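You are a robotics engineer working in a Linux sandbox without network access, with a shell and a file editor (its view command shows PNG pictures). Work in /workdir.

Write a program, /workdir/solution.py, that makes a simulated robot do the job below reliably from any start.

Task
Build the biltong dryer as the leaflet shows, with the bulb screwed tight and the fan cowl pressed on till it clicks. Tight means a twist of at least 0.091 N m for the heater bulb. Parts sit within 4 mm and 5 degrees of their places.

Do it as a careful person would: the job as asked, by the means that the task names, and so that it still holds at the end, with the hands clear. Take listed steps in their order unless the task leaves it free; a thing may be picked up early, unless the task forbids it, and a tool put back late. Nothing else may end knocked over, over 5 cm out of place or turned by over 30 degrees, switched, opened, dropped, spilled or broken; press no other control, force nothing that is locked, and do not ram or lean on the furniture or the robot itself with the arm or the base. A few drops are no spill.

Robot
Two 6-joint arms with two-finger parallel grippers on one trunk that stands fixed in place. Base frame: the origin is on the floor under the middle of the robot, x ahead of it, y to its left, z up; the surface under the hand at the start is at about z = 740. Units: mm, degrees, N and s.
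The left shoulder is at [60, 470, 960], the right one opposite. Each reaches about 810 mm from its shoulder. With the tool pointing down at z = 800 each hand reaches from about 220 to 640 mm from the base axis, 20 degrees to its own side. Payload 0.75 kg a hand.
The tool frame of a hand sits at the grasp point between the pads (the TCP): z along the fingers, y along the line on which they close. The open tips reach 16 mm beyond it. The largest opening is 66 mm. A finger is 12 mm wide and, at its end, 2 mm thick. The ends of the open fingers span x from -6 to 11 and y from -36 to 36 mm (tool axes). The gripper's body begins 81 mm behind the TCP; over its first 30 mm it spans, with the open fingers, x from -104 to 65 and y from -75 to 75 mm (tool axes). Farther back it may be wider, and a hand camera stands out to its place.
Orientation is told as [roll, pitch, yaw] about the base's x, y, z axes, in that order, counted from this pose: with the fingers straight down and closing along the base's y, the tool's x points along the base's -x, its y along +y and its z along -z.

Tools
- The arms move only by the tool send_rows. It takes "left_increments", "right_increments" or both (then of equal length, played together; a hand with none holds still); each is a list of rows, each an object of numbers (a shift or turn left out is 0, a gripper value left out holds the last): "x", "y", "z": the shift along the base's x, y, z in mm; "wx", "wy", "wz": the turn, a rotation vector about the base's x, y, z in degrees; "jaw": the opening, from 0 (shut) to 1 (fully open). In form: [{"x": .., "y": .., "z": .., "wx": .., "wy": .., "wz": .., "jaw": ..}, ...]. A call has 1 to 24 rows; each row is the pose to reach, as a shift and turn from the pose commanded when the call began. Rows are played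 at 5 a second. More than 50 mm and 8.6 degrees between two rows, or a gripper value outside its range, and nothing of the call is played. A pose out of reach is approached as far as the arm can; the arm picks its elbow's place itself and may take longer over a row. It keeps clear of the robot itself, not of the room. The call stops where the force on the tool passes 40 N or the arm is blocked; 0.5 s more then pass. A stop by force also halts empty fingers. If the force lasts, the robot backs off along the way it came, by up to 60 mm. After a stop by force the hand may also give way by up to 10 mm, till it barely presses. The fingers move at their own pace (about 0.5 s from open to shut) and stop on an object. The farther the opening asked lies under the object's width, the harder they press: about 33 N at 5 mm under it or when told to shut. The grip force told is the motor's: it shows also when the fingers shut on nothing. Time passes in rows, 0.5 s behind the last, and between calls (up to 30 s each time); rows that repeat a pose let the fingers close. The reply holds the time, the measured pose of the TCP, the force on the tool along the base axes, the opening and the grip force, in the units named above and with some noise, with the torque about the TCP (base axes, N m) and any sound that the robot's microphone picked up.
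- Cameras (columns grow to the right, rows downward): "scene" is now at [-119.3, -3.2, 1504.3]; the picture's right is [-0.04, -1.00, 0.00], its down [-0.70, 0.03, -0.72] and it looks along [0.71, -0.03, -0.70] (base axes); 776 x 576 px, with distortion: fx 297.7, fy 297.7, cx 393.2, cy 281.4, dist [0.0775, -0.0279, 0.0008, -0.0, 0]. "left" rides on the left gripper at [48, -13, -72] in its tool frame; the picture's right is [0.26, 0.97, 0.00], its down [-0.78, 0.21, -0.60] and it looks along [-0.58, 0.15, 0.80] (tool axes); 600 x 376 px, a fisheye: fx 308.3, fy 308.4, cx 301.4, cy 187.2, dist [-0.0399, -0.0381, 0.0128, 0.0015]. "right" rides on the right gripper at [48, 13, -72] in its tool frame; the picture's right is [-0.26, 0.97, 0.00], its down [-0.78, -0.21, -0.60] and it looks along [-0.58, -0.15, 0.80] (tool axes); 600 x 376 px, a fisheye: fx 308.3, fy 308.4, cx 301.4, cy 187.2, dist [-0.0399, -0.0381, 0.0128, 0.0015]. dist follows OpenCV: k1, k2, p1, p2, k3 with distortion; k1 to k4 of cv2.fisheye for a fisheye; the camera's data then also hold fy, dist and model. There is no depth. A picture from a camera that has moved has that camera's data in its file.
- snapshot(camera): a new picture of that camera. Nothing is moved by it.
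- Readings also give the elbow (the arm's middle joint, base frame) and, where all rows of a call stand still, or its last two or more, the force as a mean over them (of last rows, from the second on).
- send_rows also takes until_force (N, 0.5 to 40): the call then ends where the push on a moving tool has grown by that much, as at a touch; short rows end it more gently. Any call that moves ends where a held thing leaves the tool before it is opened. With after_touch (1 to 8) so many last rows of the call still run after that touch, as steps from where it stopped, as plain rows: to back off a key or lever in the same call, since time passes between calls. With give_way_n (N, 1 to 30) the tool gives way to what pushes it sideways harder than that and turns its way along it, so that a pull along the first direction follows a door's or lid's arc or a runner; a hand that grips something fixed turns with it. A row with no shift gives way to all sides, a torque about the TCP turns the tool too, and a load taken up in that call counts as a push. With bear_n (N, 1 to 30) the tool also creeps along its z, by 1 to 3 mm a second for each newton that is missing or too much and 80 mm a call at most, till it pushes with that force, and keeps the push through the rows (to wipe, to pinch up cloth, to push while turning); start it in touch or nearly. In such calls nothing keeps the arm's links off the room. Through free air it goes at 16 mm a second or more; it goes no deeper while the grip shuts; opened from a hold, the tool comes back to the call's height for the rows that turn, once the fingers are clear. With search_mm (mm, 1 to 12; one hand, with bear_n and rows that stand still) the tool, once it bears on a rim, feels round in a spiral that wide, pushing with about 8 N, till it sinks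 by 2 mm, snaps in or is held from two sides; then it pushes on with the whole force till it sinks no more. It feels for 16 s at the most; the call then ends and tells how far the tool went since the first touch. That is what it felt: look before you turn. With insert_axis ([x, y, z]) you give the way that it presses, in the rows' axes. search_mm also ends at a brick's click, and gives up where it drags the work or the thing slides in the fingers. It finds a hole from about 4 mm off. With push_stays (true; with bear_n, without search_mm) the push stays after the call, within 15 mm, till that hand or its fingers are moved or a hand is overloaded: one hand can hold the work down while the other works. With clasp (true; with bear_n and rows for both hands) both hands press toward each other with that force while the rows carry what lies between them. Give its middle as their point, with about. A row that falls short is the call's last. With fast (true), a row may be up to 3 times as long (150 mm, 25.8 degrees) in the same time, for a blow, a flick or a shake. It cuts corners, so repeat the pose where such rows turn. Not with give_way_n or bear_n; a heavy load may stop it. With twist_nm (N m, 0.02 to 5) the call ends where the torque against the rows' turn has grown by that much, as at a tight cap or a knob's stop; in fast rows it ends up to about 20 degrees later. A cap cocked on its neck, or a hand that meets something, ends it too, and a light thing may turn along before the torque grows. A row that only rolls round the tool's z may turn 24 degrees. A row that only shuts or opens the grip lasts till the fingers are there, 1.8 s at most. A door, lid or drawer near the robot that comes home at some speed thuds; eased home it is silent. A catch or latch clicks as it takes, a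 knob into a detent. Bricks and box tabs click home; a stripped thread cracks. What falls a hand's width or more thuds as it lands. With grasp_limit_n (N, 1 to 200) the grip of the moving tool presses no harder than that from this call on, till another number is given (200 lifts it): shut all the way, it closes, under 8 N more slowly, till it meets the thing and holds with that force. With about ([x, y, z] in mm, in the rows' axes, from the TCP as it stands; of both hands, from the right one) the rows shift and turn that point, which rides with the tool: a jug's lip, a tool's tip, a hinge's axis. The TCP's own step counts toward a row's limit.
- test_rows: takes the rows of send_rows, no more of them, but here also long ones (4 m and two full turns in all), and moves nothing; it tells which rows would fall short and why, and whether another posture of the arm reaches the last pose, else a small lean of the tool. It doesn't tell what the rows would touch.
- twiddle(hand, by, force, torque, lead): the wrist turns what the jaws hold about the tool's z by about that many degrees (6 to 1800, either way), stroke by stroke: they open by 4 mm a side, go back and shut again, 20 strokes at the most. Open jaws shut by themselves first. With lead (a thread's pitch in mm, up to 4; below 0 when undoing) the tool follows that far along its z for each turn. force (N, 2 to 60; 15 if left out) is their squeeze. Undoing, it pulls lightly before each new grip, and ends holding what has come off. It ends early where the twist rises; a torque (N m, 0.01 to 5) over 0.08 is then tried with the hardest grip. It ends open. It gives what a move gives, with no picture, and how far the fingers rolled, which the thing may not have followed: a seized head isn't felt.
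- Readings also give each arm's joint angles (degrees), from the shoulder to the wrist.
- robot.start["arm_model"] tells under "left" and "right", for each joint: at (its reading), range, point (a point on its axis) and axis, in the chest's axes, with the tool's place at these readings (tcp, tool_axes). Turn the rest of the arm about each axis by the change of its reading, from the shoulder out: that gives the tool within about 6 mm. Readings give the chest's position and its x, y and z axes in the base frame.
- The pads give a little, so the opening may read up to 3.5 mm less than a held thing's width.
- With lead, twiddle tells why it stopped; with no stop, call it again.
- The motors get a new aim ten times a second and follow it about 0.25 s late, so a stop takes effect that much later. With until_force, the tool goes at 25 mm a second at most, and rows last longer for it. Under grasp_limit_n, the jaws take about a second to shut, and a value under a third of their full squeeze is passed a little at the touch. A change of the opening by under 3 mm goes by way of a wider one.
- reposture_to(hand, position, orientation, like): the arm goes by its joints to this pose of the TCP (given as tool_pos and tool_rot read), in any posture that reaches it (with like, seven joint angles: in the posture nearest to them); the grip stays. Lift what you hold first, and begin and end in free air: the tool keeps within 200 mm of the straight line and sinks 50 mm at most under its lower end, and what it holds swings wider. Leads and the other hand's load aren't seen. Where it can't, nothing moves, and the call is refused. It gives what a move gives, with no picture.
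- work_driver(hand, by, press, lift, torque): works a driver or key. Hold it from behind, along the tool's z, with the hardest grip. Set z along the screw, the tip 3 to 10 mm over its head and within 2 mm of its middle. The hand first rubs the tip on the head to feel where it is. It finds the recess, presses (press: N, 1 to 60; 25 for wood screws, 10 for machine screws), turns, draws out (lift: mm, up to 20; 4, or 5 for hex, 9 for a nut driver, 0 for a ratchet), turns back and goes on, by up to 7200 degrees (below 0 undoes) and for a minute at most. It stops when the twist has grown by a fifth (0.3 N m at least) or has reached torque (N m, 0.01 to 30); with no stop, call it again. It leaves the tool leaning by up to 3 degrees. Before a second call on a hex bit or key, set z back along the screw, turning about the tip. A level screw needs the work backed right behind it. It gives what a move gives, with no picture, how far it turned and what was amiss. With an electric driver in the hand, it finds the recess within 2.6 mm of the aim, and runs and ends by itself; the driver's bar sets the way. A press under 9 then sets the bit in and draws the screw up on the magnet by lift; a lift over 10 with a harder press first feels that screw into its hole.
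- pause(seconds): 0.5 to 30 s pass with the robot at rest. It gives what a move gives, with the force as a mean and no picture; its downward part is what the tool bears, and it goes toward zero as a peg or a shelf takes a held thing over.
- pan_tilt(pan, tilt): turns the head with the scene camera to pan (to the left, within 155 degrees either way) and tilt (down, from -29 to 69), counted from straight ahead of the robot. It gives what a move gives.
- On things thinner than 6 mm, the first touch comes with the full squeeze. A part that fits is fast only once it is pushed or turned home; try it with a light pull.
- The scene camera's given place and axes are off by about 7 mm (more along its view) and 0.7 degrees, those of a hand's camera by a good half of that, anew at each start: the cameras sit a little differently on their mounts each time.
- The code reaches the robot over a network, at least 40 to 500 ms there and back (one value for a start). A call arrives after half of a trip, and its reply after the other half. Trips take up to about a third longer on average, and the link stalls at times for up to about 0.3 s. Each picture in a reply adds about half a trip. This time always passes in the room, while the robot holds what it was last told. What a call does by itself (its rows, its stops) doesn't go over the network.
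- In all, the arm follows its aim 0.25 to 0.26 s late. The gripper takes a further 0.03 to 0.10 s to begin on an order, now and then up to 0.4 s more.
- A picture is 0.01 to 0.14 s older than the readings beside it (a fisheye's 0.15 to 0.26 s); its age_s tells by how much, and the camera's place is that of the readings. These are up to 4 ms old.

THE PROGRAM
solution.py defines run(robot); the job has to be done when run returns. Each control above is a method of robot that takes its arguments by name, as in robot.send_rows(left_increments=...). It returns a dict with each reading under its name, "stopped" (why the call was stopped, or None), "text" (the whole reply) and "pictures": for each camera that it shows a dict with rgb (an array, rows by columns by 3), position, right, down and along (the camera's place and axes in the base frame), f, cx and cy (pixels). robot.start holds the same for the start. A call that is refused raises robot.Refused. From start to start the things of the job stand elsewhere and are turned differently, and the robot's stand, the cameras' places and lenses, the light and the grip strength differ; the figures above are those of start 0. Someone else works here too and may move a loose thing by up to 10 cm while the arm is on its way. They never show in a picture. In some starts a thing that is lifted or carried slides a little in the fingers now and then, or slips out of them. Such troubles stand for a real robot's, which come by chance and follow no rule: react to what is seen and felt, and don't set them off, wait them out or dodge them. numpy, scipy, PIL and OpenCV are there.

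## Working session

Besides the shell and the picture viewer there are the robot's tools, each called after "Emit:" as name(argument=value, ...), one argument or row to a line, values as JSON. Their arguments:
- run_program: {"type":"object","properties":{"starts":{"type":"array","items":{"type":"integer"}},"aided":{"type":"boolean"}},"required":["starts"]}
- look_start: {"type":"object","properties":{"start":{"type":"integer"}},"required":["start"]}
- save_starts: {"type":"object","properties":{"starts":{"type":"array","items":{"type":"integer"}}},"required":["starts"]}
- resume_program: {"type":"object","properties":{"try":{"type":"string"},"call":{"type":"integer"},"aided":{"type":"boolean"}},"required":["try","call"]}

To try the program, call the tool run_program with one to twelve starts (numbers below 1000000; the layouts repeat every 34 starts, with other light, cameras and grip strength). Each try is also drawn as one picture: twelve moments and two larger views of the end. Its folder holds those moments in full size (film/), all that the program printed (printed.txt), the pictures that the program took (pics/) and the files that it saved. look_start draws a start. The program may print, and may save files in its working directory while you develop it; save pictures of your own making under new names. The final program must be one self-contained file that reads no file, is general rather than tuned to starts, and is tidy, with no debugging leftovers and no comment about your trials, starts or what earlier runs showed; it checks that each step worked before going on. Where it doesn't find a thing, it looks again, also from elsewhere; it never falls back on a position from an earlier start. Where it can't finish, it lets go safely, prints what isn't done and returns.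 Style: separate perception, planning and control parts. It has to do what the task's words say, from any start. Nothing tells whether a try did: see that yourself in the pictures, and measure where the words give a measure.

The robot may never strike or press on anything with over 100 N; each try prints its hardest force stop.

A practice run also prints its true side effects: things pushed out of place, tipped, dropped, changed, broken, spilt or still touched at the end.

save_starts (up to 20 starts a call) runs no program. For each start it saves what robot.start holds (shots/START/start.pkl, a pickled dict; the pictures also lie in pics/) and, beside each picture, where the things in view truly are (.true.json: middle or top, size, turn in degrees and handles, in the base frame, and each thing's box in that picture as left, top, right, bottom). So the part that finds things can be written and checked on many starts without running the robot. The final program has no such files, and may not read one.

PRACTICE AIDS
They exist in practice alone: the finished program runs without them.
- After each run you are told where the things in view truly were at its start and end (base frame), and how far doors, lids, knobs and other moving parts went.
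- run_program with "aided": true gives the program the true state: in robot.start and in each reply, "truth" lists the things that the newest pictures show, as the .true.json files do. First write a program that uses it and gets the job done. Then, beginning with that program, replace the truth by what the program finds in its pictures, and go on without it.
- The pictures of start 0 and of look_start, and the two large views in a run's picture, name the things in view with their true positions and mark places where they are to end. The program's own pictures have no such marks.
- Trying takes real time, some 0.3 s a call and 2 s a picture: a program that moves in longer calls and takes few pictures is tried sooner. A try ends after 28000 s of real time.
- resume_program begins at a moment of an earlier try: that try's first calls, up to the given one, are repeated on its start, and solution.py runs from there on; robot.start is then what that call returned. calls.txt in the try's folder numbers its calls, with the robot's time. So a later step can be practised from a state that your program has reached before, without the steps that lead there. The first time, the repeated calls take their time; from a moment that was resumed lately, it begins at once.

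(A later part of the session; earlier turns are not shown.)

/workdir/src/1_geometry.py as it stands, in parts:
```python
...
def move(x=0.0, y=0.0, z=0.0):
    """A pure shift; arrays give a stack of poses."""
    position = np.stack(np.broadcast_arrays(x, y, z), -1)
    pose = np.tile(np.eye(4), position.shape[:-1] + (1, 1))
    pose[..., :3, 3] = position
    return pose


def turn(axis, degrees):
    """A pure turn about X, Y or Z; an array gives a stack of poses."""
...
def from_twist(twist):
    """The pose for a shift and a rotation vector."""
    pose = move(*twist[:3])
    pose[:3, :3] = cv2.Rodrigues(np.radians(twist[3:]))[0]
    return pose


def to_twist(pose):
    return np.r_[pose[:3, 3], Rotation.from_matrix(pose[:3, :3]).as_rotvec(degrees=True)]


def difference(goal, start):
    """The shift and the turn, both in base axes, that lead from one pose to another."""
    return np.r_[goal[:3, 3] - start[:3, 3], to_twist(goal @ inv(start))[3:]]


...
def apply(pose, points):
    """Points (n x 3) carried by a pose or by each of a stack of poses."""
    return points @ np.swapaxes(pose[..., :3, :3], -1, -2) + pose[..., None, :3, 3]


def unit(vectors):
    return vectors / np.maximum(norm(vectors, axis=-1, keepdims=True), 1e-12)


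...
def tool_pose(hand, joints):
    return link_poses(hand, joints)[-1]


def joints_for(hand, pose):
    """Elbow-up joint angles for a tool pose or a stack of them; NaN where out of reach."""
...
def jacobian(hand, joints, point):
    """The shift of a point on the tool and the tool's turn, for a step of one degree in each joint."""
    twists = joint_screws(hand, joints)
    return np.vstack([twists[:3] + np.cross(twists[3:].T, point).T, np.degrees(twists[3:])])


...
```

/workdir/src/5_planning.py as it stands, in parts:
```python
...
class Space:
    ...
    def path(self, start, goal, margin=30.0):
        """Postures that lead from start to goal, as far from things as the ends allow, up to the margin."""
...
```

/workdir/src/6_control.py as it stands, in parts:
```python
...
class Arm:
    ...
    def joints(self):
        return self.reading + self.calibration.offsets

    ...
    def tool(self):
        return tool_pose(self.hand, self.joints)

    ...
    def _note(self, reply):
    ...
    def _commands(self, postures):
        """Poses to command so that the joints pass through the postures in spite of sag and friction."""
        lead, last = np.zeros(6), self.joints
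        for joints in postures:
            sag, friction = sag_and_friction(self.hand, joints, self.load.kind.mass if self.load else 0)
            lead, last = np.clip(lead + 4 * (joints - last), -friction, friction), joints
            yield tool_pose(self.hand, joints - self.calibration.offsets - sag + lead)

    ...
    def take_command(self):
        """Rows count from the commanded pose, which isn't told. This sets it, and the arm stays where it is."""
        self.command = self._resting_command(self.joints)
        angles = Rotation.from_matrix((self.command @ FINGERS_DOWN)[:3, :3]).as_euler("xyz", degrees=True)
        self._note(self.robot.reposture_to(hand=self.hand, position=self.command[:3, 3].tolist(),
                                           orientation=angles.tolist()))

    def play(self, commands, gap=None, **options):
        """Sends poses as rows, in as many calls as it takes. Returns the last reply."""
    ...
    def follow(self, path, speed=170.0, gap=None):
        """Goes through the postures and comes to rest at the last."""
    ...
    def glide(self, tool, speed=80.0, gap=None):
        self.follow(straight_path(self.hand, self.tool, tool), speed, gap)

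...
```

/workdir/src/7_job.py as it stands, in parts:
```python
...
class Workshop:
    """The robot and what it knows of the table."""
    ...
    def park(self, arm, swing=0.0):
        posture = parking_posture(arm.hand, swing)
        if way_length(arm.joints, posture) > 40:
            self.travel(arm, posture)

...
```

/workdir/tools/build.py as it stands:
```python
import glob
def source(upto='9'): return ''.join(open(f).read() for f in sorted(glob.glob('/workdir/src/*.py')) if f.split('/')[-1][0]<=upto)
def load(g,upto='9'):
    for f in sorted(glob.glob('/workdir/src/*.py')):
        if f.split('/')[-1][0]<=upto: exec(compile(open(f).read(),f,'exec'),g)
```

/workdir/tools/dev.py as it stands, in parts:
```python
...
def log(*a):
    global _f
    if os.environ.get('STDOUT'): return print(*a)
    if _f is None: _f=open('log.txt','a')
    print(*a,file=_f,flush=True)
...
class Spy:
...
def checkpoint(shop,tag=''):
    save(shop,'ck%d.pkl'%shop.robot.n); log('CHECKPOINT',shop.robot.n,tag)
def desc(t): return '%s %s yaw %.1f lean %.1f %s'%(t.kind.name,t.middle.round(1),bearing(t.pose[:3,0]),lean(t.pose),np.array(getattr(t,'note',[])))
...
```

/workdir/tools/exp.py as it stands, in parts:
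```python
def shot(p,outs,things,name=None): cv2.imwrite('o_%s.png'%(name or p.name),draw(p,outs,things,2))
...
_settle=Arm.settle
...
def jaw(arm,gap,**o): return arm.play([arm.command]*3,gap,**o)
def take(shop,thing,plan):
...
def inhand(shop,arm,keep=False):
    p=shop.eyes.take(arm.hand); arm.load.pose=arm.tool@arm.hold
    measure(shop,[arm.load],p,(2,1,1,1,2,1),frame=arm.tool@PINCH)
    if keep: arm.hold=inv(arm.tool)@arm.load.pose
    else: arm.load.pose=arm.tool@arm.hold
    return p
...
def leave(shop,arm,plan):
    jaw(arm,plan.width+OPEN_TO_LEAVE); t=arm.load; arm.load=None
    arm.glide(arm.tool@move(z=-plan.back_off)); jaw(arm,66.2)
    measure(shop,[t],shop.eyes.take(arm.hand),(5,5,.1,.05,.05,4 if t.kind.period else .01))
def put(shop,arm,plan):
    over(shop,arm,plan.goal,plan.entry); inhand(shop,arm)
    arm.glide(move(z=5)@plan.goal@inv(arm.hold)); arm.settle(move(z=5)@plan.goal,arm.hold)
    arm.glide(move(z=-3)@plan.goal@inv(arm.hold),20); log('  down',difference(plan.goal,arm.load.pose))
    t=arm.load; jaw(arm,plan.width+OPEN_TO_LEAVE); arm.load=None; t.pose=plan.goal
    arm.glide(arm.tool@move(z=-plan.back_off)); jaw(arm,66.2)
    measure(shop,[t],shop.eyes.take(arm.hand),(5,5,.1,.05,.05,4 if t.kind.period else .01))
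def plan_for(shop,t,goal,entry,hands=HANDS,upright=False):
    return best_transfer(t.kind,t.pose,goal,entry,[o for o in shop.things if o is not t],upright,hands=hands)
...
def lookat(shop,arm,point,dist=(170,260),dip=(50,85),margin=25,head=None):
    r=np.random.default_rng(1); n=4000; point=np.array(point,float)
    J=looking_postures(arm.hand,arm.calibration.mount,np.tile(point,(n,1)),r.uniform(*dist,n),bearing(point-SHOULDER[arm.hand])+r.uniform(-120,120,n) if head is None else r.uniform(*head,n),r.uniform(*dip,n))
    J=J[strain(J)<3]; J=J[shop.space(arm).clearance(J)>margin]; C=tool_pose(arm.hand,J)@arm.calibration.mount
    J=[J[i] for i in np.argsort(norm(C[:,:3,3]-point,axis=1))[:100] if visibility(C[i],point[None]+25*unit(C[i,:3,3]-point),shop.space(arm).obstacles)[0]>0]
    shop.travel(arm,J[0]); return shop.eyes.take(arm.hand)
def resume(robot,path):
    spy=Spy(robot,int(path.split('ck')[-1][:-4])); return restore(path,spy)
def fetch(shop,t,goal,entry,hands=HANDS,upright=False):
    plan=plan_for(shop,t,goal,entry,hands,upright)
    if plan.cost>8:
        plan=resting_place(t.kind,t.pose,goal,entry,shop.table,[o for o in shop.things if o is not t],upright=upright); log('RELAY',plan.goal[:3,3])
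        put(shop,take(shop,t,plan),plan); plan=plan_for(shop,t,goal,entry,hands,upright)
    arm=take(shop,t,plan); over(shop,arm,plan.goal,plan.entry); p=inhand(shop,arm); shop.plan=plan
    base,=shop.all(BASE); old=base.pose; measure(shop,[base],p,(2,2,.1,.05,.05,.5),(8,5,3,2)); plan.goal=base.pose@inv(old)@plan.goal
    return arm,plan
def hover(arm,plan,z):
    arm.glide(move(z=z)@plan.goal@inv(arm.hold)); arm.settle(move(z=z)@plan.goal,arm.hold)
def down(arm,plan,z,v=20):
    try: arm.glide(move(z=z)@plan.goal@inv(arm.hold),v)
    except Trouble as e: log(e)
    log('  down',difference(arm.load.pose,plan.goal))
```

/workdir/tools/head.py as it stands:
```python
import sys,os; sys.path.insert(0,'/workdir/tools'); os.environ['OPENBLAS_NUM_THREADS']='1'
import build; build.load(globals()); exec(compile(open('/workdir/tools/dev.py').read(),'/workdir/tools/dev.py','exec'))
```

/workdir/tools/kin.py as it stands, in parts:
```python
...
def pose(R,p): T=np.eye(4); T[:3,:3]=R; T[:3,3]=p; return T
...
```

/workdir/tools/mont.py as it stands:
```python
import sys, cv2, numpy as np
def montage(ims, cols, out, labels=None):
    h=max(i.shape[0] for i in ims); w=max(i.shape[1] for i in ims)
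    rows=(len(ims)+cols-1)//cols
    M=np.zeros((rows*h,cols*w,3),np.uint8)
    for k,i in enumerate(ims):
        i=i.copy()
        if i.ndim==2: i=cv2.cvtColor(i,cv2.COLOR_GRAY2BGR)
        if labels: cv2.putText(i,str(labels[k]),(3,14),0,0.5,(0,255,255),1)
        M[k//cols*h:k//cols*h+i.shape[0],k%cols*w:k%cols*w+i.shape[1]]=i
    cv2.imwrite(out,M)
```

View /workdir/view/a.png

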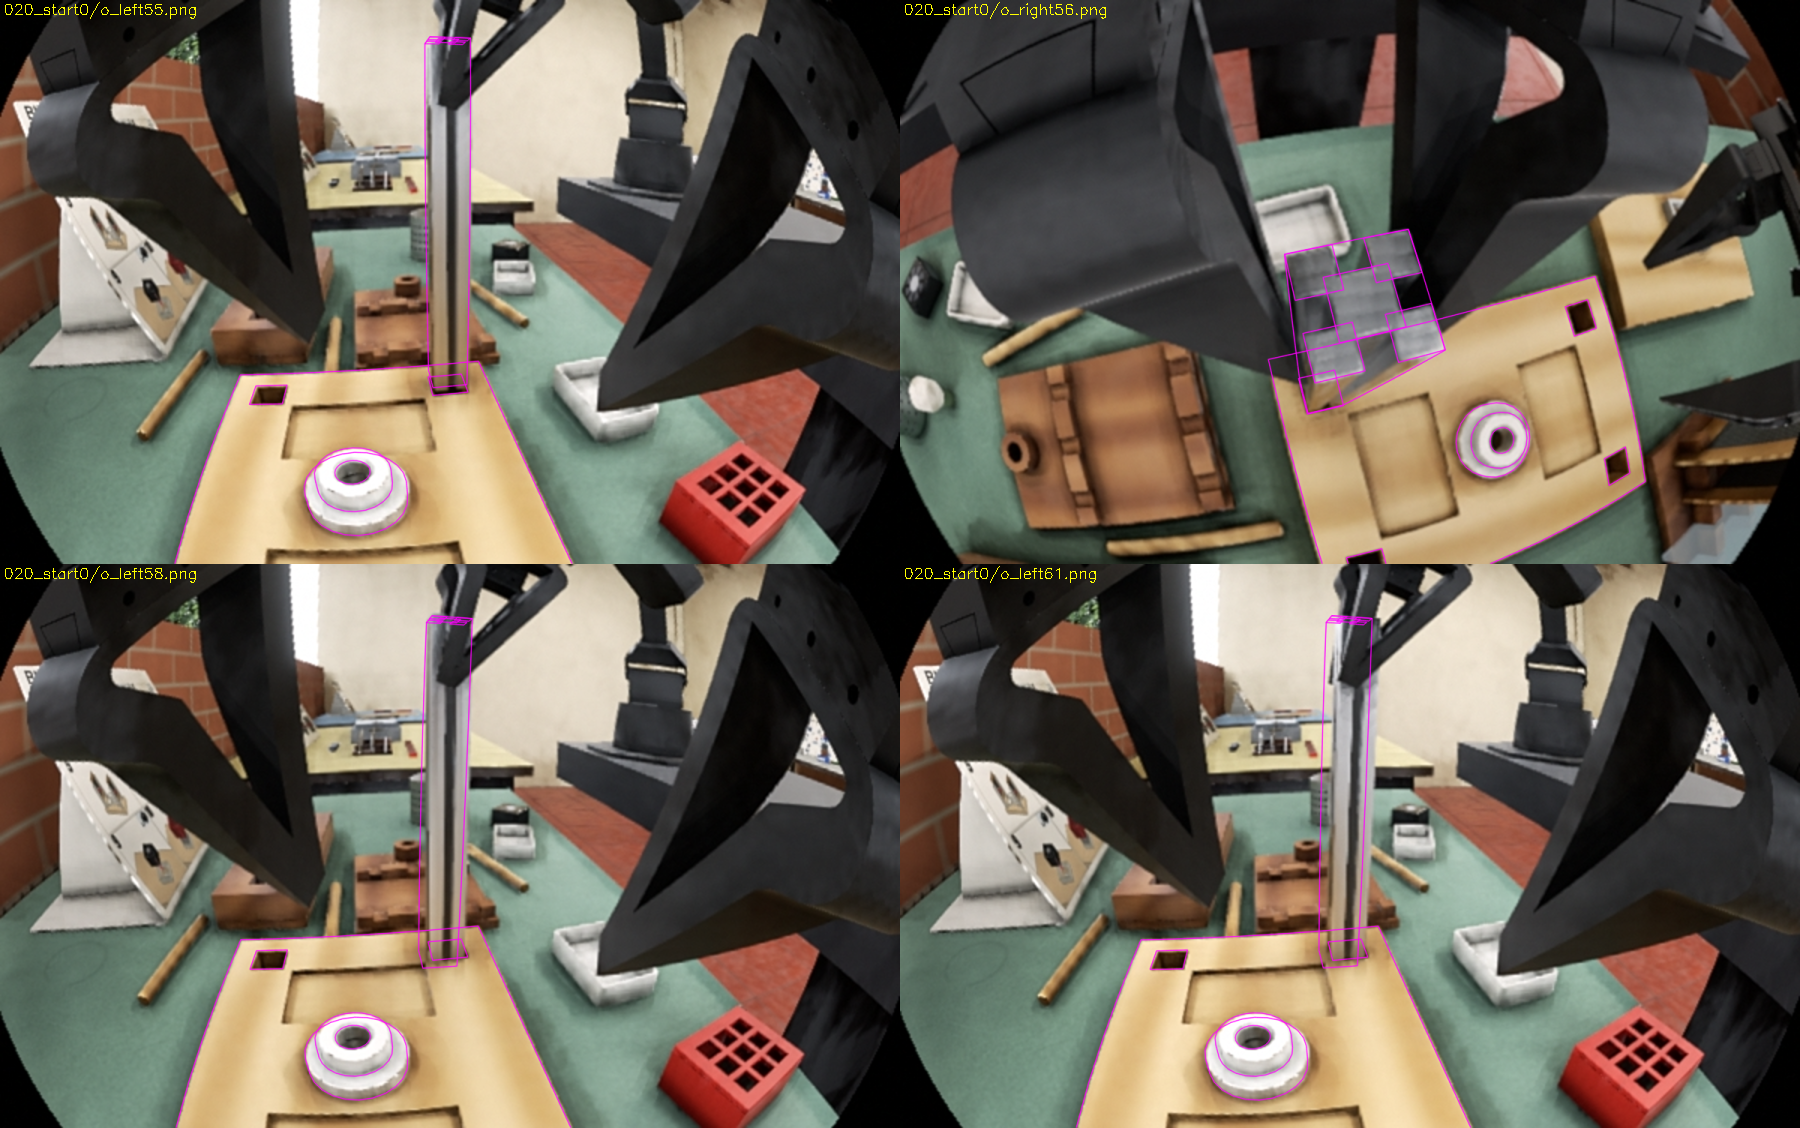

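```bash
cd /workdir; cat > solution.py <<'EOF'
exec(open('/workdir/tools/head.py').read()); exec(open('/workdir/tools/exp.py').read())
def run(robot):
    shop=Workshop(Spy(robot)); arm=shop.arms['left']
    for a in shop.arms.values(): a.take_command()
    for o in ({},dict(fast=True),dict(twist_nm=5),dict(until_force=40),dict(give_way_n=30),dict(about=[0,0,200])):
        arm.take_command()
        arm.follow([arm.joints,joints_for('left',move(400,140,1010)@FINGERS_DOWN@turn(Y,15))])
        q=joints_for('left',arm.command); log('Q',o,q)
        for s in np.arange(1,11)*.1:
            r=arm.play([tool_pose('left',q+np.eye(6)[0]*s)]*(1 if o else 8),**o); log('R',round(s,2),r['clock'],arm.reading-q,r['stopped'] or '')
EOF
```

```text
(no output)
```

Emit:
run_program(
  starts=[0],
  aided=true,
)

```text
start 0: the program ran to its end; ended at 81 s after 74 calls; force stops 0; side effects: none; picture: runs/021_start0/film.png
truly, at the start (base frame, mm): dryer base middle [495.0, 11.0, 765.0], turned -88.0 degrees; corner post middle [585.0, -200.0, 845.0], turned -90.0 degrees; corner post middle [585.0, -260.0, 845.0], turned -90.0 degrees; corner post middle [585.0, -320.0, 845.0], turned -90.0 degrees; corner post middle [585.0, -380.0, 845.0], turned -90.0 degrees; notched pane middle [649.0, 240.0, 837.0], turned -80.0 degrees; mesh panel middle [571.0, 226.0, 837.0], turned -80.0 degrees; notched pane middle [689.0, 247.0, 837.0], turned -80.0 degrees; mesh panel middle [610.0, 233.0, 837.0], turned -80.0 degrees; hanging rod middle [648.0, -123.0, 745.0], turned 85.0 degrees; hanging rod middle [524.0, -183.0, 745.0], turned 92.0 degrees; hanging rod middle [368.0, -274.0, 745.0], turned 105.0 degrees; bulb shield middle [416.0, -459.0,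 773.0], turned -170.0 degrees; drip dish middle [335.0, -81.0, 749.0], turned -174.0 degrees; drip dish middle [331.0, -333.0, 749.0], turned -14.0 degrees; dryer lid middle [387.0, 274.0, 754.0], turned -95.0 degrees
truly, at the end (base frame, mm): dryer base middle [495.0, 11.0, 765.0], turned -88.0 degrees; corner post middle [585.0, -200.0, 845.0], turned -90.0 degrees; corner post middle [585.0, -260.0, 845.0], turned -90.0 degrees; corner post middle [585.0, -320.0, 845.0], turned -90.0 degrees; corner post middle [585.0, -380.0, 845.0], turned -90.0 degrees; notched pane middle [649.0, 240.0, 837.0], turned -80.0 degrees; mesh panel middle [571.0, 226.0, 837.0], turned -80.0 degrees; notched pane middle [689.0, 247.0, 837.0], turned -80.0 degrees; mesh panel middle [610.0, 233.0, 837.0], turned -80.0 degrees; hanging rod middle [648.0, -123.0, 745.0], turned 85.0 degrees; hanging rod middle [524.0, -183.0, 745.0], turned 92.0 degrees; hanging rod middle [368.0, -274.0, 745.0], turned 105.0 degrees; bulb shield middle [416.0, -459.0, 773.0], turned -170.0 degrees; drip dish middle [335.0, -81.0, 749.0], turned -174.0 degrees; drip dish middle [331.0, -333.0, 749.0], turned -14.0 degrees; dryer lid middle [387.0, 274.0, 754.0], turned -95.0 degrees
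```

```bash
cd /workdir; grep -E "^(Q|R)" runs/021_start0/log.txt | tr -s ' ' | cut -c1-120
```

```text
Q {} [ 40.11 31.48 51.95 10.09 105.98 41.89]
R 0.1 8.4 [-0.06 1.5 0.38 -0.08 0.17 -0.21] 
R 0.2 10.6 [ 0.12 1.43 0.44 -0.11 0.08 -0.05] 
R 0.3 12.8 [ 0.21 1.41 0.43 -0.09 0.09 0.05] 
R 0.4 14.9 [ 0.32 1.41 0.58 -0.08 -0.08 0.14] 
R 0.5 17.1 [ 0.38 1.47 0.51 -0.14 -0. 0.18] 
R 0.6 19.3 [ 0.42 1.41 0.78 -0.12 -0.38 -0.1 ] 
R 0.7 21.5 [ 0.55 1.38 0.76 -0.13 -0.33 -0.17] 
R 0.8 23.7 [ 0.64 1.37 0.74 -0.04 -0.37 -0.05] 
R 0.9 25.9 [ 0.67 1.36 0.73 -0.05 -0.34 -0.12] 
R 1.0 28.1 [ 0.81 1.37 0.7 -0.1 -0.27 0.01] 
Q {'fast': True} [ 40.11 31.48 51.95 10.09 105.98 41.89]
R 0.1 31.4 [ 0.04 1.23 0.2 -0.06 0.09 0.06] 
R 0.2 32.2 [ 0.17 1.35 -0.02 -0.11 0.22 0.19] 
R 0.3 33.1 [ 0.18 1.35 -0.01 -0.11 0.22 0.2 ] 
R 0.4 33.9 [ 0.33 1.33 0.01 -0.12 0.22 0.15] 
R 0.5 34.7 [ 0.39 1.3 0.07 -0.11 0.19 0.2 ] 
R 0.6 35.5 [ 0.43 1.44 -0.15 -0.05 0.35 0.17] 
R 0.7 36.3 [ 0.57 1.35 0.01 -0.04 0.28 0.21] 
R 0.8 37.1 [ 0.69 1.39 -0.1 -0.03 0.34 0.24] 
R 0.9 37.9 [ 0.88 1.37 -0.03 -0.02 0.27 0.31] 
R 1.0 38.6 [ 0.91 1.36 -0.02 -0.03 0.28 0.24] 
Q {'twist_nm': 5} [ 40.11 31.48 51.95 10.09 105.98 41.89]
R 0.1 42.0 [ 0.17 1.27 1.02 -0.21 -0.4 -0.19] 
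R 0.2 42.8 [ 0.15 1.19 1.14 -0.14 -0.5 -0.2 ] 
R 0.3 43.6 [ 0.22 1.27 0.99 -0.2 -0.37 -0.14] 
R 0.4 44.4 [ 0.27 1.24 1.02 -0.19 -0.38 -0.08] 
R 0.5 45.1 [ 0.45 1.29 0.87 -0.15 -0.32 0.11] 
R 0.6 46.0 [ 0.54 1.27 0.88 -0.13 -0.33 0.21] 
R 0.7 46.9 [ 0.63 1.21 1.07 -0.15 -0.57 0.07] 
R 0.8 47.7 [ 0.64 1.2 1.1 -0.15 -0.6 0.08] 
R 0.9 48.5 [ 0.78 1.24 0.93 -0.14 -0.48 0.14] 
R 1.0 49.3 [ 0.78 1.26 0.9 -0.14 -0.47 0.15] 
Q {'until_force': 40} [ 40.11 31.48 51.95 10.09 105.98 41.89]
R 0.1 52.6 [-0.03 1.19 0.67 -0.05 -0.24 -0.17] 
R 0.2 53.4 [ 0.02 1.18 0.69 -0.04 -0.26 -0.12] 
R 0.3 54.2 [ 0.19 1.22 0.63 -0.08 -0.2 0.04] 
R 0.4 55.0 [ 0.33 1.16 0.71 -0.13 -0.31 0.15] 
R 0.5 55.8 [ 0.37 1.19 0.6 -0.06 -0.15 0.12] 
R 0.6 56.6 [ 0.56 1.2 0.59 -0.14 -0.08 0.09] 
R 0.7 57.4 [ 0.53 1.13 0.7 -0.07 -0.19 0.08] 
R 0.8 58.2 [ 0.68 1.17 0.6 -0.06 -0.13 0.14] 
R 0.9 59.0 [ 0.77 1.24 0.45 -0.12 -0.01 0.22] 
R 1.0 59.7 [ 0.82 1.24 0.35 -0.05 0.18 0.21] 
Q {'give_way_n': 30} [ 40.11 31.48 51.95 10.09 105.98 41.89]
R 0.1 63.1 [ 0.04 1.64 0.95 -0.15 -0.23 -0.07] 
R 0.2 63.9 [ 0.13 1.58 0.89 -0.19 -0.34 0.04] 
R 0.3 64.7 [ 0.17 1.59 0.8 -0.17 -0.28 0.09] 
R 0.4 65.5 [ 0.2 1.57 0.67 -0.12 -0.16 -0.03] 
R 0.5 66.3 [ 0.26 1.59 0.61 -0.11 -0.12 0.03] 
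R 0.6 67.0 [ 0.4 1.64 0.48 -0.12 -0.04 -0.01] 
R 0.7 67.8 [ 0.54 1.55 0.56 -0.18 -0.11 0.01] 
R 0.8 68.6 [ 0.63 1.57 0.52 -0.16 -0.11 0.11] 
R 0.9 69.6 [ 0.69 1.48 0.69 -0.11 -0.23 -0.03] 
R 1.0 70.4 [ 0.81 1.48 0.67 -0.11 -0.22 -0. ] 
Q {'about': [0, 0, 200]} [ 40.11 31.48 51.95 10.09 105.98 41.89]
R 0.1 73.8 [ 0.01 1.4 0.65 -0.03 -0.19 0.03] 
R 0.2 74.6 [ 0.07 1.37 0.68 -0.08 -0.26 0.07] 
R 0.3 75.4 [ 0.19 1.43 0.49 -0.22 -0.15 0.07] 
R 0.4 76.1 [ 0.25 1.46 0.43 -0.23 -0.11 0.04] 
R 0.5 76.9 [ 0.37 1.45 0.44 -0.22 -0.12 0.06] 
R 0.6 77.8 [ 0.49 1.42 0.51 -0.22 -0.16 0.08] 
R 0.7 78.6 [ 0.58 1.43 0.45 -0.2 -0.13 0.18] 
R 0.8 79.4 [ 0.65 1.44 0.42 -0.19 -0.12 0.26] 
R 0.9 80.2 [ 0.8 1.43 0.42 0.1 -0.08 0.29] 
R 1.0 81.0 [ 0.9 1.42 0.38 0.1 -0.03 0.29] 
```

```bash
cd /workdir; cat >> tools/exp.py <<'EOF'
def nudge(arm,goal,offset,n=4,tol=np.array([.3,.3,.3,3,3,.5])):
    frame=arm.tool@offset; S=jacobian(arm.hand,arm.joints,frame[:3,3])/tol[:,None]
    step=np.linalg.solve(S.T@S+np.diag([.1,1e6,.1,.1,.1,.1]),S.T@(difference(goal,frame)/tol))
    return arm.play([*arm._commands([arm.joints+step*s for s in list(np.linspace(0,1,n+1)[1:])+[1]])])
def oblique(shop,arm,rim,tilt,err=np.zeros(3),pics=False):
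    d=np.sign(apply(inv(rim),SHOULDER[arm.hand])[0])*[1,1,0]; C=move(*10*d); ax=unit(np.cross([0,0,1],d))
    def at(e,h,t): return move(*err)@rim@C@move(*(-e*d+[0,0,h]))@from_twist(np.r_[0,0,0,ax*t])
    off=arm.hold@C
    def st(tag):
        r=to_twist(inv(rim@C)@arm.tool@off); log('ST',tag,'e',-r[:2]*d[:2],'h %.1f'%r[2],r[3:])
        if pics: shot(shop.eyes.take('left'),[],[arm.load])
    arm.glide(at(9,7,tilt)@inv(off),120); _settle(arm,at(9,3,tilt),off,np.array([1.5,1.5,2,1.5,1.5,.5])); st('A')
    nudge(arm,at(-3,-6,tilt),off,8); st('B')
    arm.follow(joints_for(arm.hand,np.array([at(*w)@inv(off) for w in np.vstack([np.linspace((-2,-6,tilt),(-1,-11,0),8),[(0,-13,0)]])])),70); st('E')
    return at,off
EOF
cat > solution.py <<'EOF'
exec(open('/workdir/tools/head.py').read()); exec(open('/workdir/tools/exp.py').read())
def run(robot):
    shop=resume(robot,'020_start0/ck56.pkl'); arm=shop.arms['right']; plan=shop.plan; rim=plan.goal@move(z=DECK-10)
    for i,err in enumerate([(0,0,0),(2,0,0),(-2,0,0),(0,2,0),(0,-2,0),(0,0,2),(0,0,-2)]):
        log('ERR',err); at,off=oblique(shop,arm,rim,16,np.array(err),i==0)
        if i<6: arm.glide(at(0,8,0)@inv(off)); shot(shop.eyes.take('left'),[],[arm.load])
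    down(arm,plan,-8); shot(shop.eyes.take('left'),[],[arm.load]); checkpoint(shop)
    down(arm,plan,12); shot(shop.eyes.take('left'),[],[arm.load])
EOF
```

```text
(no output)
```

Emit:
resume_program(
  try="020_start0",
  call=56,
  aided=true,
)

```text
start 0: the program ran to its end; ended at 263 s after 62 calls; force stops 0; side effects: bd post0 is still touched; picture: runs/022_start0/film.png
truly, at the start (base frame, mm): dryer base middle [495.0, 11.0, 765.0], turned -88.0 degrees; corner post middle [585.0, -200.0, 845.0], turned -90.0 degrees; corner post middle [585.0, -260.0, 845.0], turned -90.0 degrees; corner post middle [585.0, -320.0, 845.0], turned -90.0 degrees; corner post middle [585.0, -380.0, 845.0], turned -90.0 degrees; notched pane middle [649.0, 240.0, 837.0], turned -80.0 degrees; mesh panel middle [571.0, 226.0, 837.0], turned -80.0 degrees; notched pane middle [689.0, 247.0, 837.0], turned -80.0 degrees; mesh panel middle [610.0, 233.0, 837.0], turned -80.0 degrees; hanging rod middle [648.0, -123.0, 745.0], turned 85.0 degrees; hanging rod middle [524.0, -183.0, 745.0], turned 92.0 degrees; hanging rod middle [368.0, -274.0, 745.0], turned 105.0 degrees; bulb shield middle [416.0, -459.0, 773.0], turned -170.0 degrees; drip dish middle [335.0, -81.0, 749.0], turned -174.0 degrees; drip dish middle [331.0, -333.0, 749.0], turned -14.0 degrees; dryer lid middle [387.0, 274.0, 754.0], turned -95.0 degrees
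truly, at the end (base frame, mm): dryer base middle [495.0, 11.0, 765.0], turned -88.0 degrees; corner post middle [445.0, -77.0, 867.0], turned -88.0 degrees; corner post middle [585.0, -260.0, 845.0], turned -90.0 degrees; corner post middle [585.0, -320.0, 845.0], turned -90.0 degrees; corner post middle [585.0, -380.0, 845.0], turned -90.0 degrees; notched pane middle [649.0, 240.0, 837.0], turned -80.0 degrees; mesh panel middle [571.0, 226.0, 837.0], turned -80.0 degrees; notched pane middle [689.0, 247.0, 837.0], turned -80.0 degrees; mesh panel middle [610.0, 233.0, 837.0], turned -80.0 degrees; hanging rod middle [648.0, -123.0, 745.0], turned 85.0 degrees; hanging rod middle [524.0, -183.0, 745.0], turned 92.0 degrees; hanging rod middle [368.0, -274.0, 745.0], turned 105.0 degrees; bulb shield middle [416.0, -459.0, 773.0], turned -170.0 degrees; drip dish middle [335.0, -81.0, 749.0], turned -174.0 degrees; drip dish middle [331.0, -333.0, 749.0], turned -14.0 degrees; dryer lid middle [387.0, 274.0, 754.0], turned -95.0 degrees
```

```bash
cd /workdir; grep -v snapshot runs/022_start0/log.txt | cut -c1-200 | tr -s ' '; cat > tools/crop.py <<'EOF'
import sys,cv2; sys.path.insert(0,'/workdir/tools')
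from mont import montage
cols=int(sys.argv[1]); z=float(sys.argv[2]); x0,y0,x1,y1=map(int,sys.argv[3].split(',')); f=sys.argv[4:]
montage([cv2.resize(cv2.imread(x)[y0:y1,x0:x1],None,fx=z,fy=z,interpolation=cv2.INTER_AREA if z<1 else cv2.INTER_CUBIC) for x in f],cols,'/workdir/view/a.png',[x.split('/')[-1] for x in f])
EOF
python tools/crop.py 11 0.9 540,0,740,580 $(ls -tr runs/022_start0/o_*png)
```

```text
ERR (0, 0, 0)
#57 send r 18 cpu0.0 t135.3 [413.9, -103.0, 946.6] F [0.4, 1.0, -3.7] gap 19.7 
#58 send r 3 cpu0.0 t136.5 [414.5, -104.5, 942.3] F [-3.8, -7.3, -5.4] gap 19.7 
#59 send r 3 cpu0.0 t137.7 [413.6, -104.1, 941.1] F [-2.3, -3.0, -4.0] gap 19.7 
ST A e [9.87 9.86] h 3.3 [-11.32 -11.36 0.08]
#61 send r 9 cpu0.1 t140.3 [406.1, -108.8, 934.6] F [7.4, 7.4, -1.1] gap 19.7 
ST B e [-0.42 -1.53] h -4.5 [-10.06 -9.35 0.3 ]
#63 send r 14 cpu0.1 t143.9 [429.5, -88.0, 934.3] F [-12.5, -13.9, -2.8] gap 19.7 
#64 send r 13 cpu0.0 t147.1 [439.4, -78.3, 931.0] F [3.0, 2.2, -1.8] gap 19.7 
ST E e [1.63 3.68] h -10.7 [-0.33 -0.05 0.09]
#66 send r 8 cpu0.1 t149.4 [438.5, -77.7, 952.3] F [7.4, 12.1, 2.3] gap 19.7 
ERR (2, 0, 0)
#68 send r 18 cpu0.1 t153.8 [413.9, -103.1, 945.7] F [-5.6, -5.7, -5.8] gap 19.7 
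#69 send r 3 cpu0.0 t155.0 [416.5, -103.5, 944.1] F [1.7, 2.2, -2.1] gap 19.7 
#70 send r 3 cpu0.0 t156.2 [415.9, -105.0, 942.0] F [-4.0, -5.5, -5.5] gap 19.7 
ST A e [ 9.4 12.19] h 4.3 [-11.35 -11.53 0.06]
#71 send r 9 cpu0.0 t158.6 [407.6, -109.2, 935.8] F [4.6, 3.9, -0.6] gap 19.7 
ST B e [-0.39 0.3 ] h -3.2 [-10.18 -9.51 0.3 ]
#72 send r 14 cpu0.0 t162.0 [431.0, -87.8, 934.1] F [-12.9, -14.0, -4.0] gap 19.7 
#73 send r 13 cpu0.0 t165.2 [440.6, -78.2, 930.2] F [2.4, 2.8, -1.7] gap 19.7 
ST E e [1.7 4.59] h -11.5 [-0.23 -0.05 0.09]
#74 send r 8 cpu0.0 t167.4 [440.5, -77.8, 953.0] F [9.2, 11.7, 2.3] gap 19.7 
ERR (-2, 0, 0)
#76 send r 18 cpu0.1 t171.8 [411.7, -103.1, 947.6] F [-3.3, -5.6, -4.8] gap 19.7 
#77 send r 3 cpu0.0 t173.0 [411.9, -103.3, 942.4] F [-5.5, -5.9, -5.1] gap 19.7 
#78 send r 3 cpu0.0 t174.2 [412.5, -102.8, 942.5] F [-3.1, -5.0, -3.8] gap 19.7 
#79 send r 3 cpu0.0 t175.5 [412.5, -103.9, 942.3] F [-2.1, -2.1, -3.3] gap 19.7 
ST A e [10.24 8.14] h 4.4 [-11.11 -11.39 0.16]
#80 send r 9 cpu0.0 t177.9 [404.5, -109.6, 934.5] F [10.0, 10.9, 0.1] gap 19.8 
ST B e [-1.69 -3.48] h -4.7 [-9.95 -9.17 0.21]
#81 send r 14 cpu0.0 t181.3 [428.8, -87.5, 941.8] F [-9.9, -12.6, 2.5] gap 19.6 
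#82 send r 13 cpu0.0 t184.6 [440.8, -76.6, 942.7] F [10.3, 12.9, 9.1] gap 19.6 
ST E e [6.49 9.12] h 0.8 [-1.66 -1.12 0.02]
#83 send r 7 cpu0.0 t186.6 [435.4, -76.7, 955.9] F [2.2, 4.5, 0.2] gap 19.6 
ERR (0, 2, 0)
#85 send r 18 cpu0.1 t190.9 [413.5, -101.5, 947.1] F [3.0, 5.2, -1.3] gap 19.6 
#86 send r 3 cpu0.0 t192.1 [413.3, -102.4, 941.0] F [-0.2, -0.4, -2.1] gap 19.6 
ST A e [11.89 9.34] h 3.2 [-11.23 -11.46 0.11]
#87 send r 9 cpu0.0 t194.5 [406.6, -106.7, 936.2] F [9.3, 11.8, 2.7] gap 19.6 
ST B e [2.74 0.1 ] h -2.6 [-10.42 -9.73 0.14]
#88 send r 14 cpu0.0 t198.0 [431.4, -85.6, 941.8] F [-10.7, -13.6, 2.4] gap 19.6 
#89 send r 13 cpu0.0 t201.2 [441.3, -75.5, 942.5] F [-2.8, -4.4, 1.3] gap 19.6 
ST E e [7.32 9.38] h 0.6 [-1.56 -1.04 0.29]
#90 send r 7 cpu0.0 t203.3 [438.1, -75.8, 951.8] F [7.1, 10.2, 0.8] gap 19.4 
ERR (0, -2, 0)
#92 send r 18 cpu0.1 t207.6 [414.5, -105.9, 946.8] F [0.6, -2.0, -2.8] gap 19.4 
#93 send r 3 cpu0.0 t208.8 [413.3, -105.9, 939.9] F [-5.2, -5.0, -3.0] gap 19.4 
#94 send r 3 cpu0.0 t210.0 [413.2, -106.0, 940.0] F [-1.6, -1.2, -2.7] gap 19.4 
ST A e [8.14 9.28] h 2.2 [-11.3 -11.39 0.37]
#95 send r 9 cpu0.0 t212.4 [405.0, -110.4, 934.6] F [8.0, 9.6, -0.8] gap 19.4 
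ST B e [-2.2 -2.46] h -4.5 [-10.14 -9.26 0.46]
#96 send r 14 cpu0.0 t215.9 [428.4, -90.5, 934.1] F [-12.6, -14.3, -3.8] gap 19.4 
#97 send r 13 cpu0.0 t219.1 [438.4, -80.5, 930.1] F [2.7, 2.8, -3.4] gap 19.4 
ST E e [-0.24 2.03] h -11.6 [-0.13 -0.15 0.12]
#98 send r 8 cpu0.0 t221.3 [438.9, -78.6, 954.1] F [9.0, 10.8, 2.3] gap 19.4 
ERR (0, 0, 2)
#100 send r 18 cpu0.1 t225.7 [414.3, -102.9, 949.8] F [1.3, 3.6, -2.6] gap 19.4 
#101 send r 3 cpu0.0 t226.9 [414.0, -103.6, 944.7] F [-2.7, -5.4, -4.4] gap 19.4 
ST A e [10.18 9.66] h 6.8 [-11.11 -11.29 0.02]
#102 send r 9 cpu0.0 t229.3 [407.2, -109.1, 937.2] F [5.9, 6.8, -1.3] gap 19.4 
ST B e [-1.05 -0.17] h -1.9 [-10.15 -9.25 0.27]
#103 send r 14 cpu0.0 t232.7 [430.6, -86.8, 941.6] F [-11.1, -13.1, 1.5] gap 19.4 
#104 send r 13 cpu0.0 t235.9 [441.2, -76.2, 942.6] F [9.4, 10.2, 9.3] gap 19.4 
ST E e [6.36 8.96] h 0.7 [-1.45 -0.95 0.35]
#105 send r 7 cpu0.0 t237.9 [437.7, -78.8, 958.2] F [-3.3, -3.3, -3.9] gap 19.4 
ERR (0, 0, -2)
#107 send r 18 cpu0.1 t242.2 [412.8, -104.2, 944.6] F [-4.2, -4.6, -5.2] gap 19.4 
#108 send r 3 cpu0.0 t243.5 [414.1, -104.5, 941.0] F [-4.2, -6.0, -4.4] gap 19.4 
#109 send r 3 cpu0.0 t244.7 [415.0, -104.9, 940.6] F [-3.2, -3.5, -4.7] gap 19.4 
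#110 send r 3 cpu0.0 t245.9 [415.4, -105.3, 940.8] F [-2.0, -4.1, -3.1] gap 19.4 
#111 send r 3 cpu0.0 t247.2 [414.4, -105.8, 939.7] F [-4.2, -3.7, -3.9] gap 19.4 
ST A e [8.64 9.67] h 1.9 [-11.01 -11.51 0.28]
#112 send r 9 cpu0.0 t249.6 [406.9, -110.1, 935.6] F [6.0, 9.3, 2.8] gap 19.4 
ST B e [ 0.34 -0.91] h -3.3 [-10. -10.09 -0.33]
#113 send r 14 cpu0.0 t253.1 [430.1, -87.3, 941.5] F [-11.6, -13.3, 3.8] gap 19.4 
#114 send r 13 cpu0.0 t256.4 [440.5, -77.3, 942.3] F [2.0, 2.1, 4.8] gap 19.4 
ST E e [5.83 8.23] h 0.4 [-1.46 -1.13 0.22]
#115 send r 13 cpu0.0 t259.6 [443.9, -75.1, 941.8] F [2.5, 4.5, 14.6] gap 19.6 
 down [16.74 11.66 21.15 2.29 -3.23 0.76]
CHECKPOINT 116 
#117 send r 11 cpu0.1 t262.6 [440.1, -77.4, 942.0] F [4.6, 5.8, 2.0] gap 19.5 
 down [ 6.69 5.18 20.77 0.9 -1.12 0.21]
```

View /workdir/view/a.png

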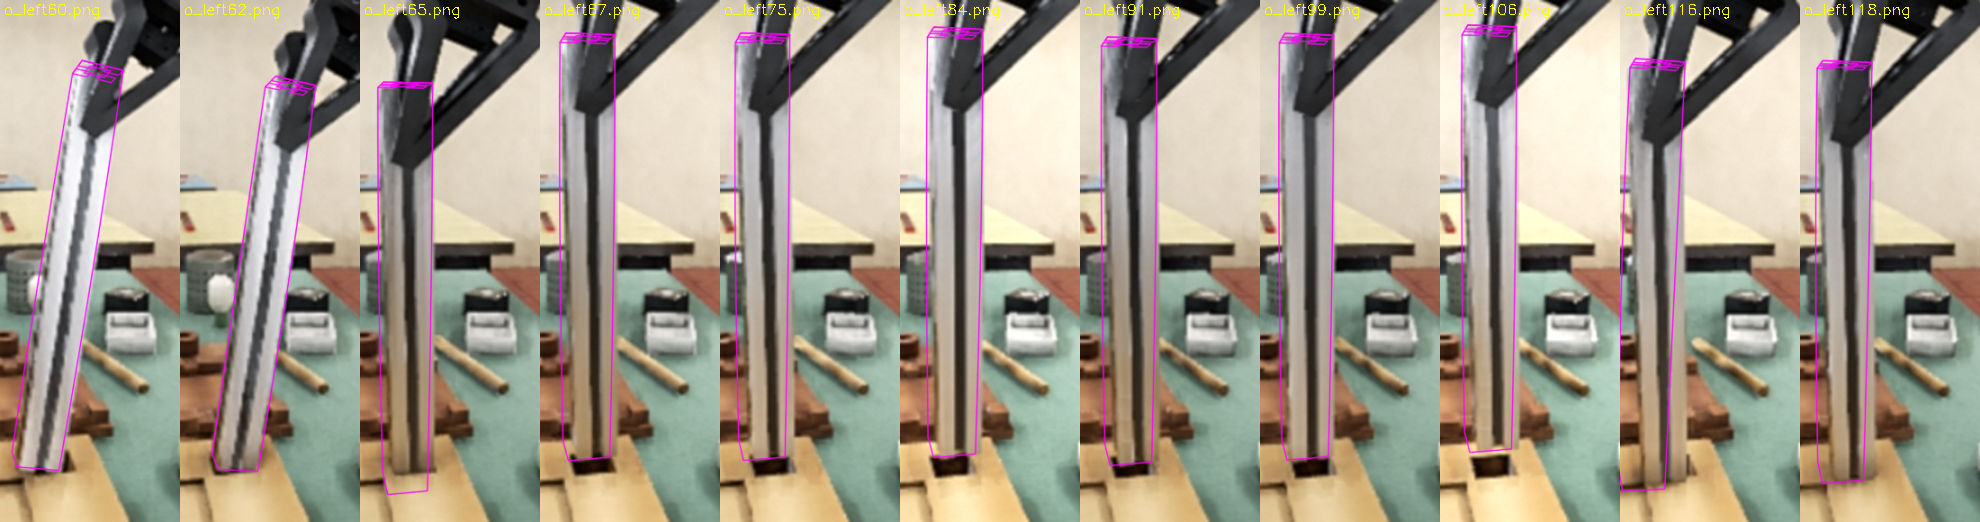

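```bash
cd /workdir; cat >> tools/exp.py <<'EOF'
def resume_at(robot,path,n):
    shop=resume(robot,path); shop.robot.n=n; r=shop.robot.pause(seconds=.5)
    for a in shop.arms.values(): a._note(r); a.take_command()
    return shop
EOF
cat > solution.py <<'EOF'
exec(open('/workdir/tools/head.py').read()); exec(open('/workdir/tools/exp.py').read())
def run(robot):
    shop=resume_at(robot,'020_start0/ck56.pkl',64); arm=shop.arms['right']; plan=shop.plan; post=arm.load; base,=shop.all(BASE)
    def S(): shot(shop.eyes.take('left'),[],[post,base])
    for z in (5,2,-1,-5): down(arm,plan,z)
    S(); down(arm,plan,6); S(); down(arm,plan,-14); S(); down(arm,plan,6); S(); down(arm,plan,-3)
    for v in ((10,0),(-10,0),(0,10),(0,-10),(6,0)):
        arm.glide(move(*v,-2)@plan.goal@inv(arm.hold),40); log(v,difference(arm.load.pose@move(z=165),plan.goal@move(z=165))); S()
    jaw(arm,34); S()
EOF
```

```text
(no output)
```

Emit:
resume_program(
  try="022_start0",
  call=64,
  aided=true,
)

```text
start 0: the program ran to its end; ended at 185 s after 27 calls; force stops 0; side effects: none; picture: runs/023_start0/film.png
truly, at the start (base frame, mm): dryer base middle [495.0, 11.0, 765.0], turned -88.0 degrees; corner post middle [585.0, -200.0, 845.0], turned -90.0 degrees; corner post middle [585.0, -260.0, 845.0], turned -90.0 degrees; corner post middle [585.0, -320.0, 845.0], turned -90.0 degrees; corner post middle [585.0, -380.0, 845.0], turned -90.0 degrees; notched pane middle [649.0, 240.0, 837.0], turned -80.0 degrees; mesh panel middle [571.0, 226.0, 837.0], turned -80.0 degrees; notched pane middle [689.0, 247.0, 837.0], turned -80.0 degrees; mesh panel middle [610.0, 233.0, 837.0], turned -80.0 degrees; hanging rod middle [648.0, -123.0, 745.0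], turned 85.0 degrees; hanging rod middle [524.0, -183.0, 745.0], turned 92.0 degrees; hanging rod middle [368.0, -274.0, 745.0], turned 105.0 degrees; bulb shield middle [416.0, -459.0, 773.0], turned -170.0 degrees; drip dish middle [335.0, -81.0, 749.0], turned -174.0 degrees; drip dish middle [331.0, -333.0, 749.0], turned -14.0 degrees; dryer lid middle [387.0, 274.0, 754.0], turned -95.0 degrees
truly, at the end (base frame, mm): dryer base middle [495.0, 11.0, 765.0], turned -88.0 degrees; corner post middle [442.0, -80.0, 843.0], turned -88.0 degrees; corner post middle [585.0, -260.0, 845.0], turned -90.0 degrees; corner post middle [585.0, -320.0, 845.0], turned -90.0 degrees; corner post middle [585.0, -380.0, 845.0], turned -90.0 degrees; notched pane middle [649.0, 240.0, 837.0], turned -80.0 degrees; mesh panel middle [571.0, 226.0, 837.0], turned -80.0 degrees; notched pane middle [689.0, 247.0, 837.0], turned -80.0 degrees; mesh panel middle [610.0, 233.0, 837.0], turned -80.0 degrees; hanging rod middle [648.0, -123.0, 745.0], turned 85.0 degrees; hanging rod middle [524.0, -183.0, 745.0], turned 92.0 degrees; hanging rod middle [368.0, -274.0, 745.0], turned 105.0 degrees; bulb shield middle [416.0, -459.0, 773.0], turned -170.0 degrees; drip dish middle [335.0, -81.0, 749.0], turned -174.0 degrees; drip dish middle [331.0, -333.0, 749.0], turned -14.0 degrees; dryer lid middle [387.0, 274.0, 754.0], turned -95.0 degrees
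```

```bash
cd /workdir; grep -v snapshot runs/023_start0/log.txt | cut -c1-200 | tr -s ' '; python tools/crop.py 11 0.9 540,0,740,580 $(ls -tr runs/023_start0/o_*png)
```

```text
#65 pause cpu0.0 {'seconds': 0.5}
#66 repo l 0 cpu0.0 t149.0 [456.5, 70.5, 881.6] F [-7.3, 4.6, -3.3] gap 66.5 
#67 repo r 0 cpu0.0 t149.8 [439.3, -78.2, 931.0] F [-8.5, -9.5, -4.8] gap 19.6 
#68 send r 8 cpu0.0 t152.0 [438.9, -79.0, 926.7] F [2.7, 3.7, -2.1] gap 19.6 
 down [ 3.42 1.59 5.35 0.24 -0.43 0.05]
#69 send r 6 cpu0.0 t153.8 [437.1, -80.0, 923.1] F [-5.4, -8.7, -7.0] gap 19.6 
 down [ 1.32 -0.01 1.74 0.05 -0.33 -0.12]
#70 send r 6 cpu0.0 t155.6 [438.4, -79.5, 922.0] F [6.0, 6.5, 1.5] gap 19.6 
 down [ 2.93 1.64 0.66 0.43 -0.43 0.11]
#71 send r 7 cpu0.0 t157.8 [438.5, -79.0, 919.7] F [-6.6, -7.1, -5.0] gap 19.6 
 down [ 3.03 1.26 -1.65 0.15 -0.43 -0.09]
#73 send r 8 cpu0.1 t160.1 [439.0, -78.8, 928.6] F [7.7, 9.7, 2.9] gap 19.6 
 down [ 3.51 1.55 7.25 0.15 -0.43 0.32]
#75 send r 11 cpu0.1 t163.1 [441.3, -79.0, 918.7] F [-5.3, -7.4, -1.0] gap 19.8 
 down [ 8.52 2.71 -2.5 0.62 -1.33 0.38]
#77 send r 11 cpu0.1 t166.1 [440.6, -79.0, 931.3] F [9.2, 9.2, 1.8] gap 19.4 
 down [ 6.31 1.89 10. 0.34 -0.83 0.19]
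#79 send r 9 cpu0.1 t168.6 [438.8, -79.5, 921.8] F [-9.0, -13.9, -5.6] gap 19.4 
 down [ 3.02 0.5 0.44 0.05 -0.33 -0.02]
#80 send r 9 cpu0.0 t171.0 [445.1, -77.2, 921.8] F [6.1, 11.3, 3.5] gap 19.6 
(10, 0) [ 8.37 2.67 0.42 -0.03 -0.13 0.25]
#82 send r 11 cpu0.1 t174.0 [430.2, -80.8, 925.0] F [-7.8, -12.0, -6.3] gap 19.5 
(-10, 0) [-6.47 -0.94 3.69 0.23 -0.93 -0.06]
#84 send r 11 cpu0.1 t176.9 [441.5, -73.7, 921.4] F [-6.1, -11.3, -4.7] gap 19.8 
(0, 10) [ 4.79 6.09 0.03 -0.41 -0.33 -0.09]
#86 send r 14 cpu0.1 t180.5 [435.8, -85.6, 923.6] F [2.6, 6.4, 1.7] gap 19.7 
(0, -10) [-0.93 -5.64 2.26 0.81 -0.43 0.24]
#88 send r 11 cpu0.1 t183.5 [443.6, -79.3, 922.4] F [3.7, 5.4, 1.0] gap 19.3 
(6, 0) [ 6.88 0.61 1.05 0.34 -0.33 0.28]
#90 send r 3 cpu0.0 t185.0 [443.9, -79.3, 922.5] F [3.0, 5.1, -0.4] gap 34.7 
```

View /workdir/view/a.png

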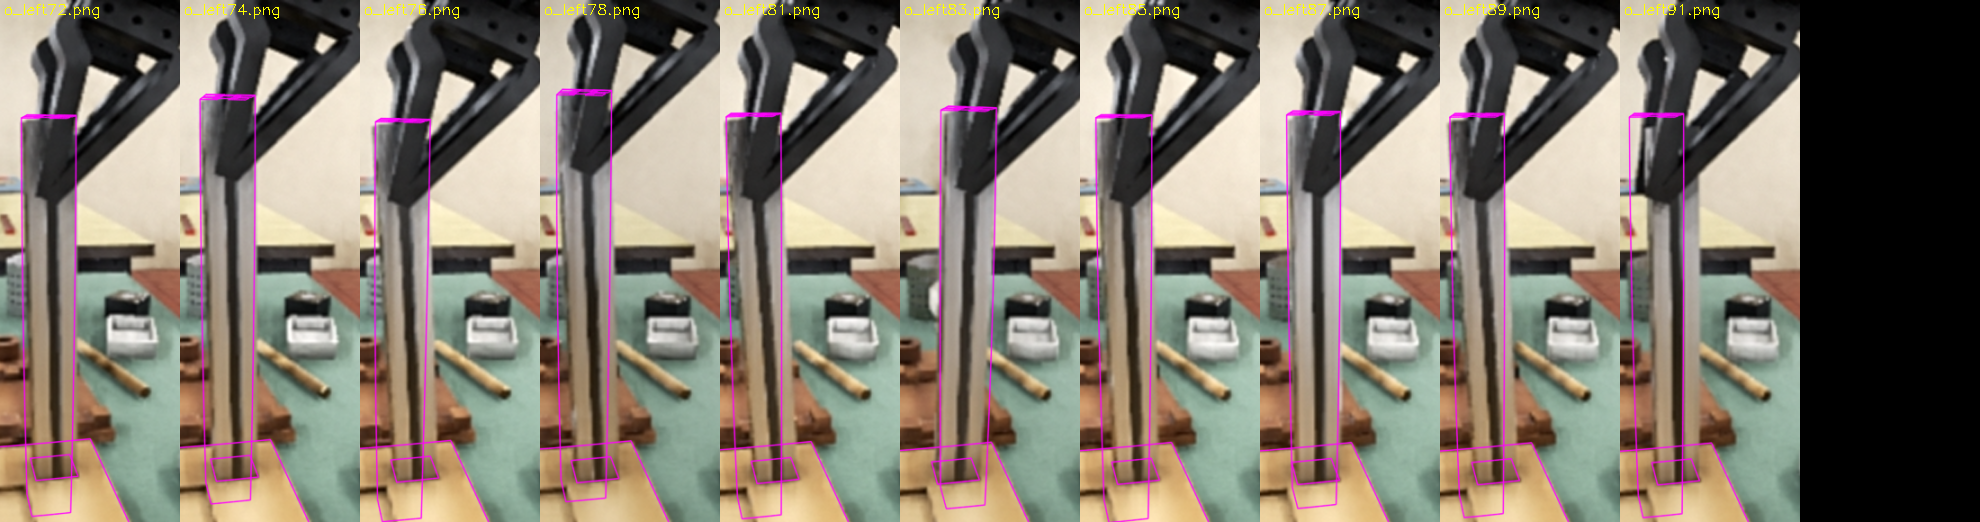

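```bash
cd /workdir; cat > solution.py <<'EOF'
exec(open('/workdir/tools/head.py').read()); exec(open('/workdir/tools/exp.py').read())
def run(robot):
    shop=resume(robot,'009_start6/ck42.pkl'); lid,=shop.all(LID); home=lid.pose; L,R=shop.arms.values()
    for t in shop.things: log(desc(t))
    def show(arm):
        o=R if arm is L else L; s=SIDE[arm.hand]; back=arm.joints
        arm.glide(move(z=120)@arm.tool); up=arm.joints
        J=joints_for(arm.hand,move(330,110*s,1040)@turn(Z,-70*s)@FINGERS_DOWN@turn(Y,-45)@turn(Z,np.array([-90,90,0])))
        J=J[np.argmin(np.abs(J[:2,5]-arm.joints[5]))]; log(J)
        arm.follow([arm.joints,J],120)
        p=lookat(shop,o,arm.load.pose[:3,3],(170,260),(-15,5)); shot(p,[],[]); shot(p,[],[arm.load],p.name+'b'); shop.park(o)
        arm.follow([arm.joints,up,back],120)
    plan=plan_for(shop,lid,home,30,upright=True); arm=take(shop,lid,plan); show(arm); put(shop,arm,plan); checkpoint(shop)
    arm,plan=fetch(shop,shop.all(FAN)[0],lid.pose@move(z=LID_DECK),30); hover(arm,plan,17); checkpoint(shop); down(arm,plan,-4); leave(shop,arm,plan); checkpoint(shop)
    arm,plan=fetch(shop,shop.all(COWL)[0],lid.pose@move(z=LID_DECK),45); show(arm); hover(arm,plan,28); inhand(shop,arm); checkpoint(shop)
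    for z in (14,8,2,-5,-15,-25): down(arm,plan,z)
    down(arm,plan,0); leave(shop,arm,plan)
EOF
```

```text
(no output)
```

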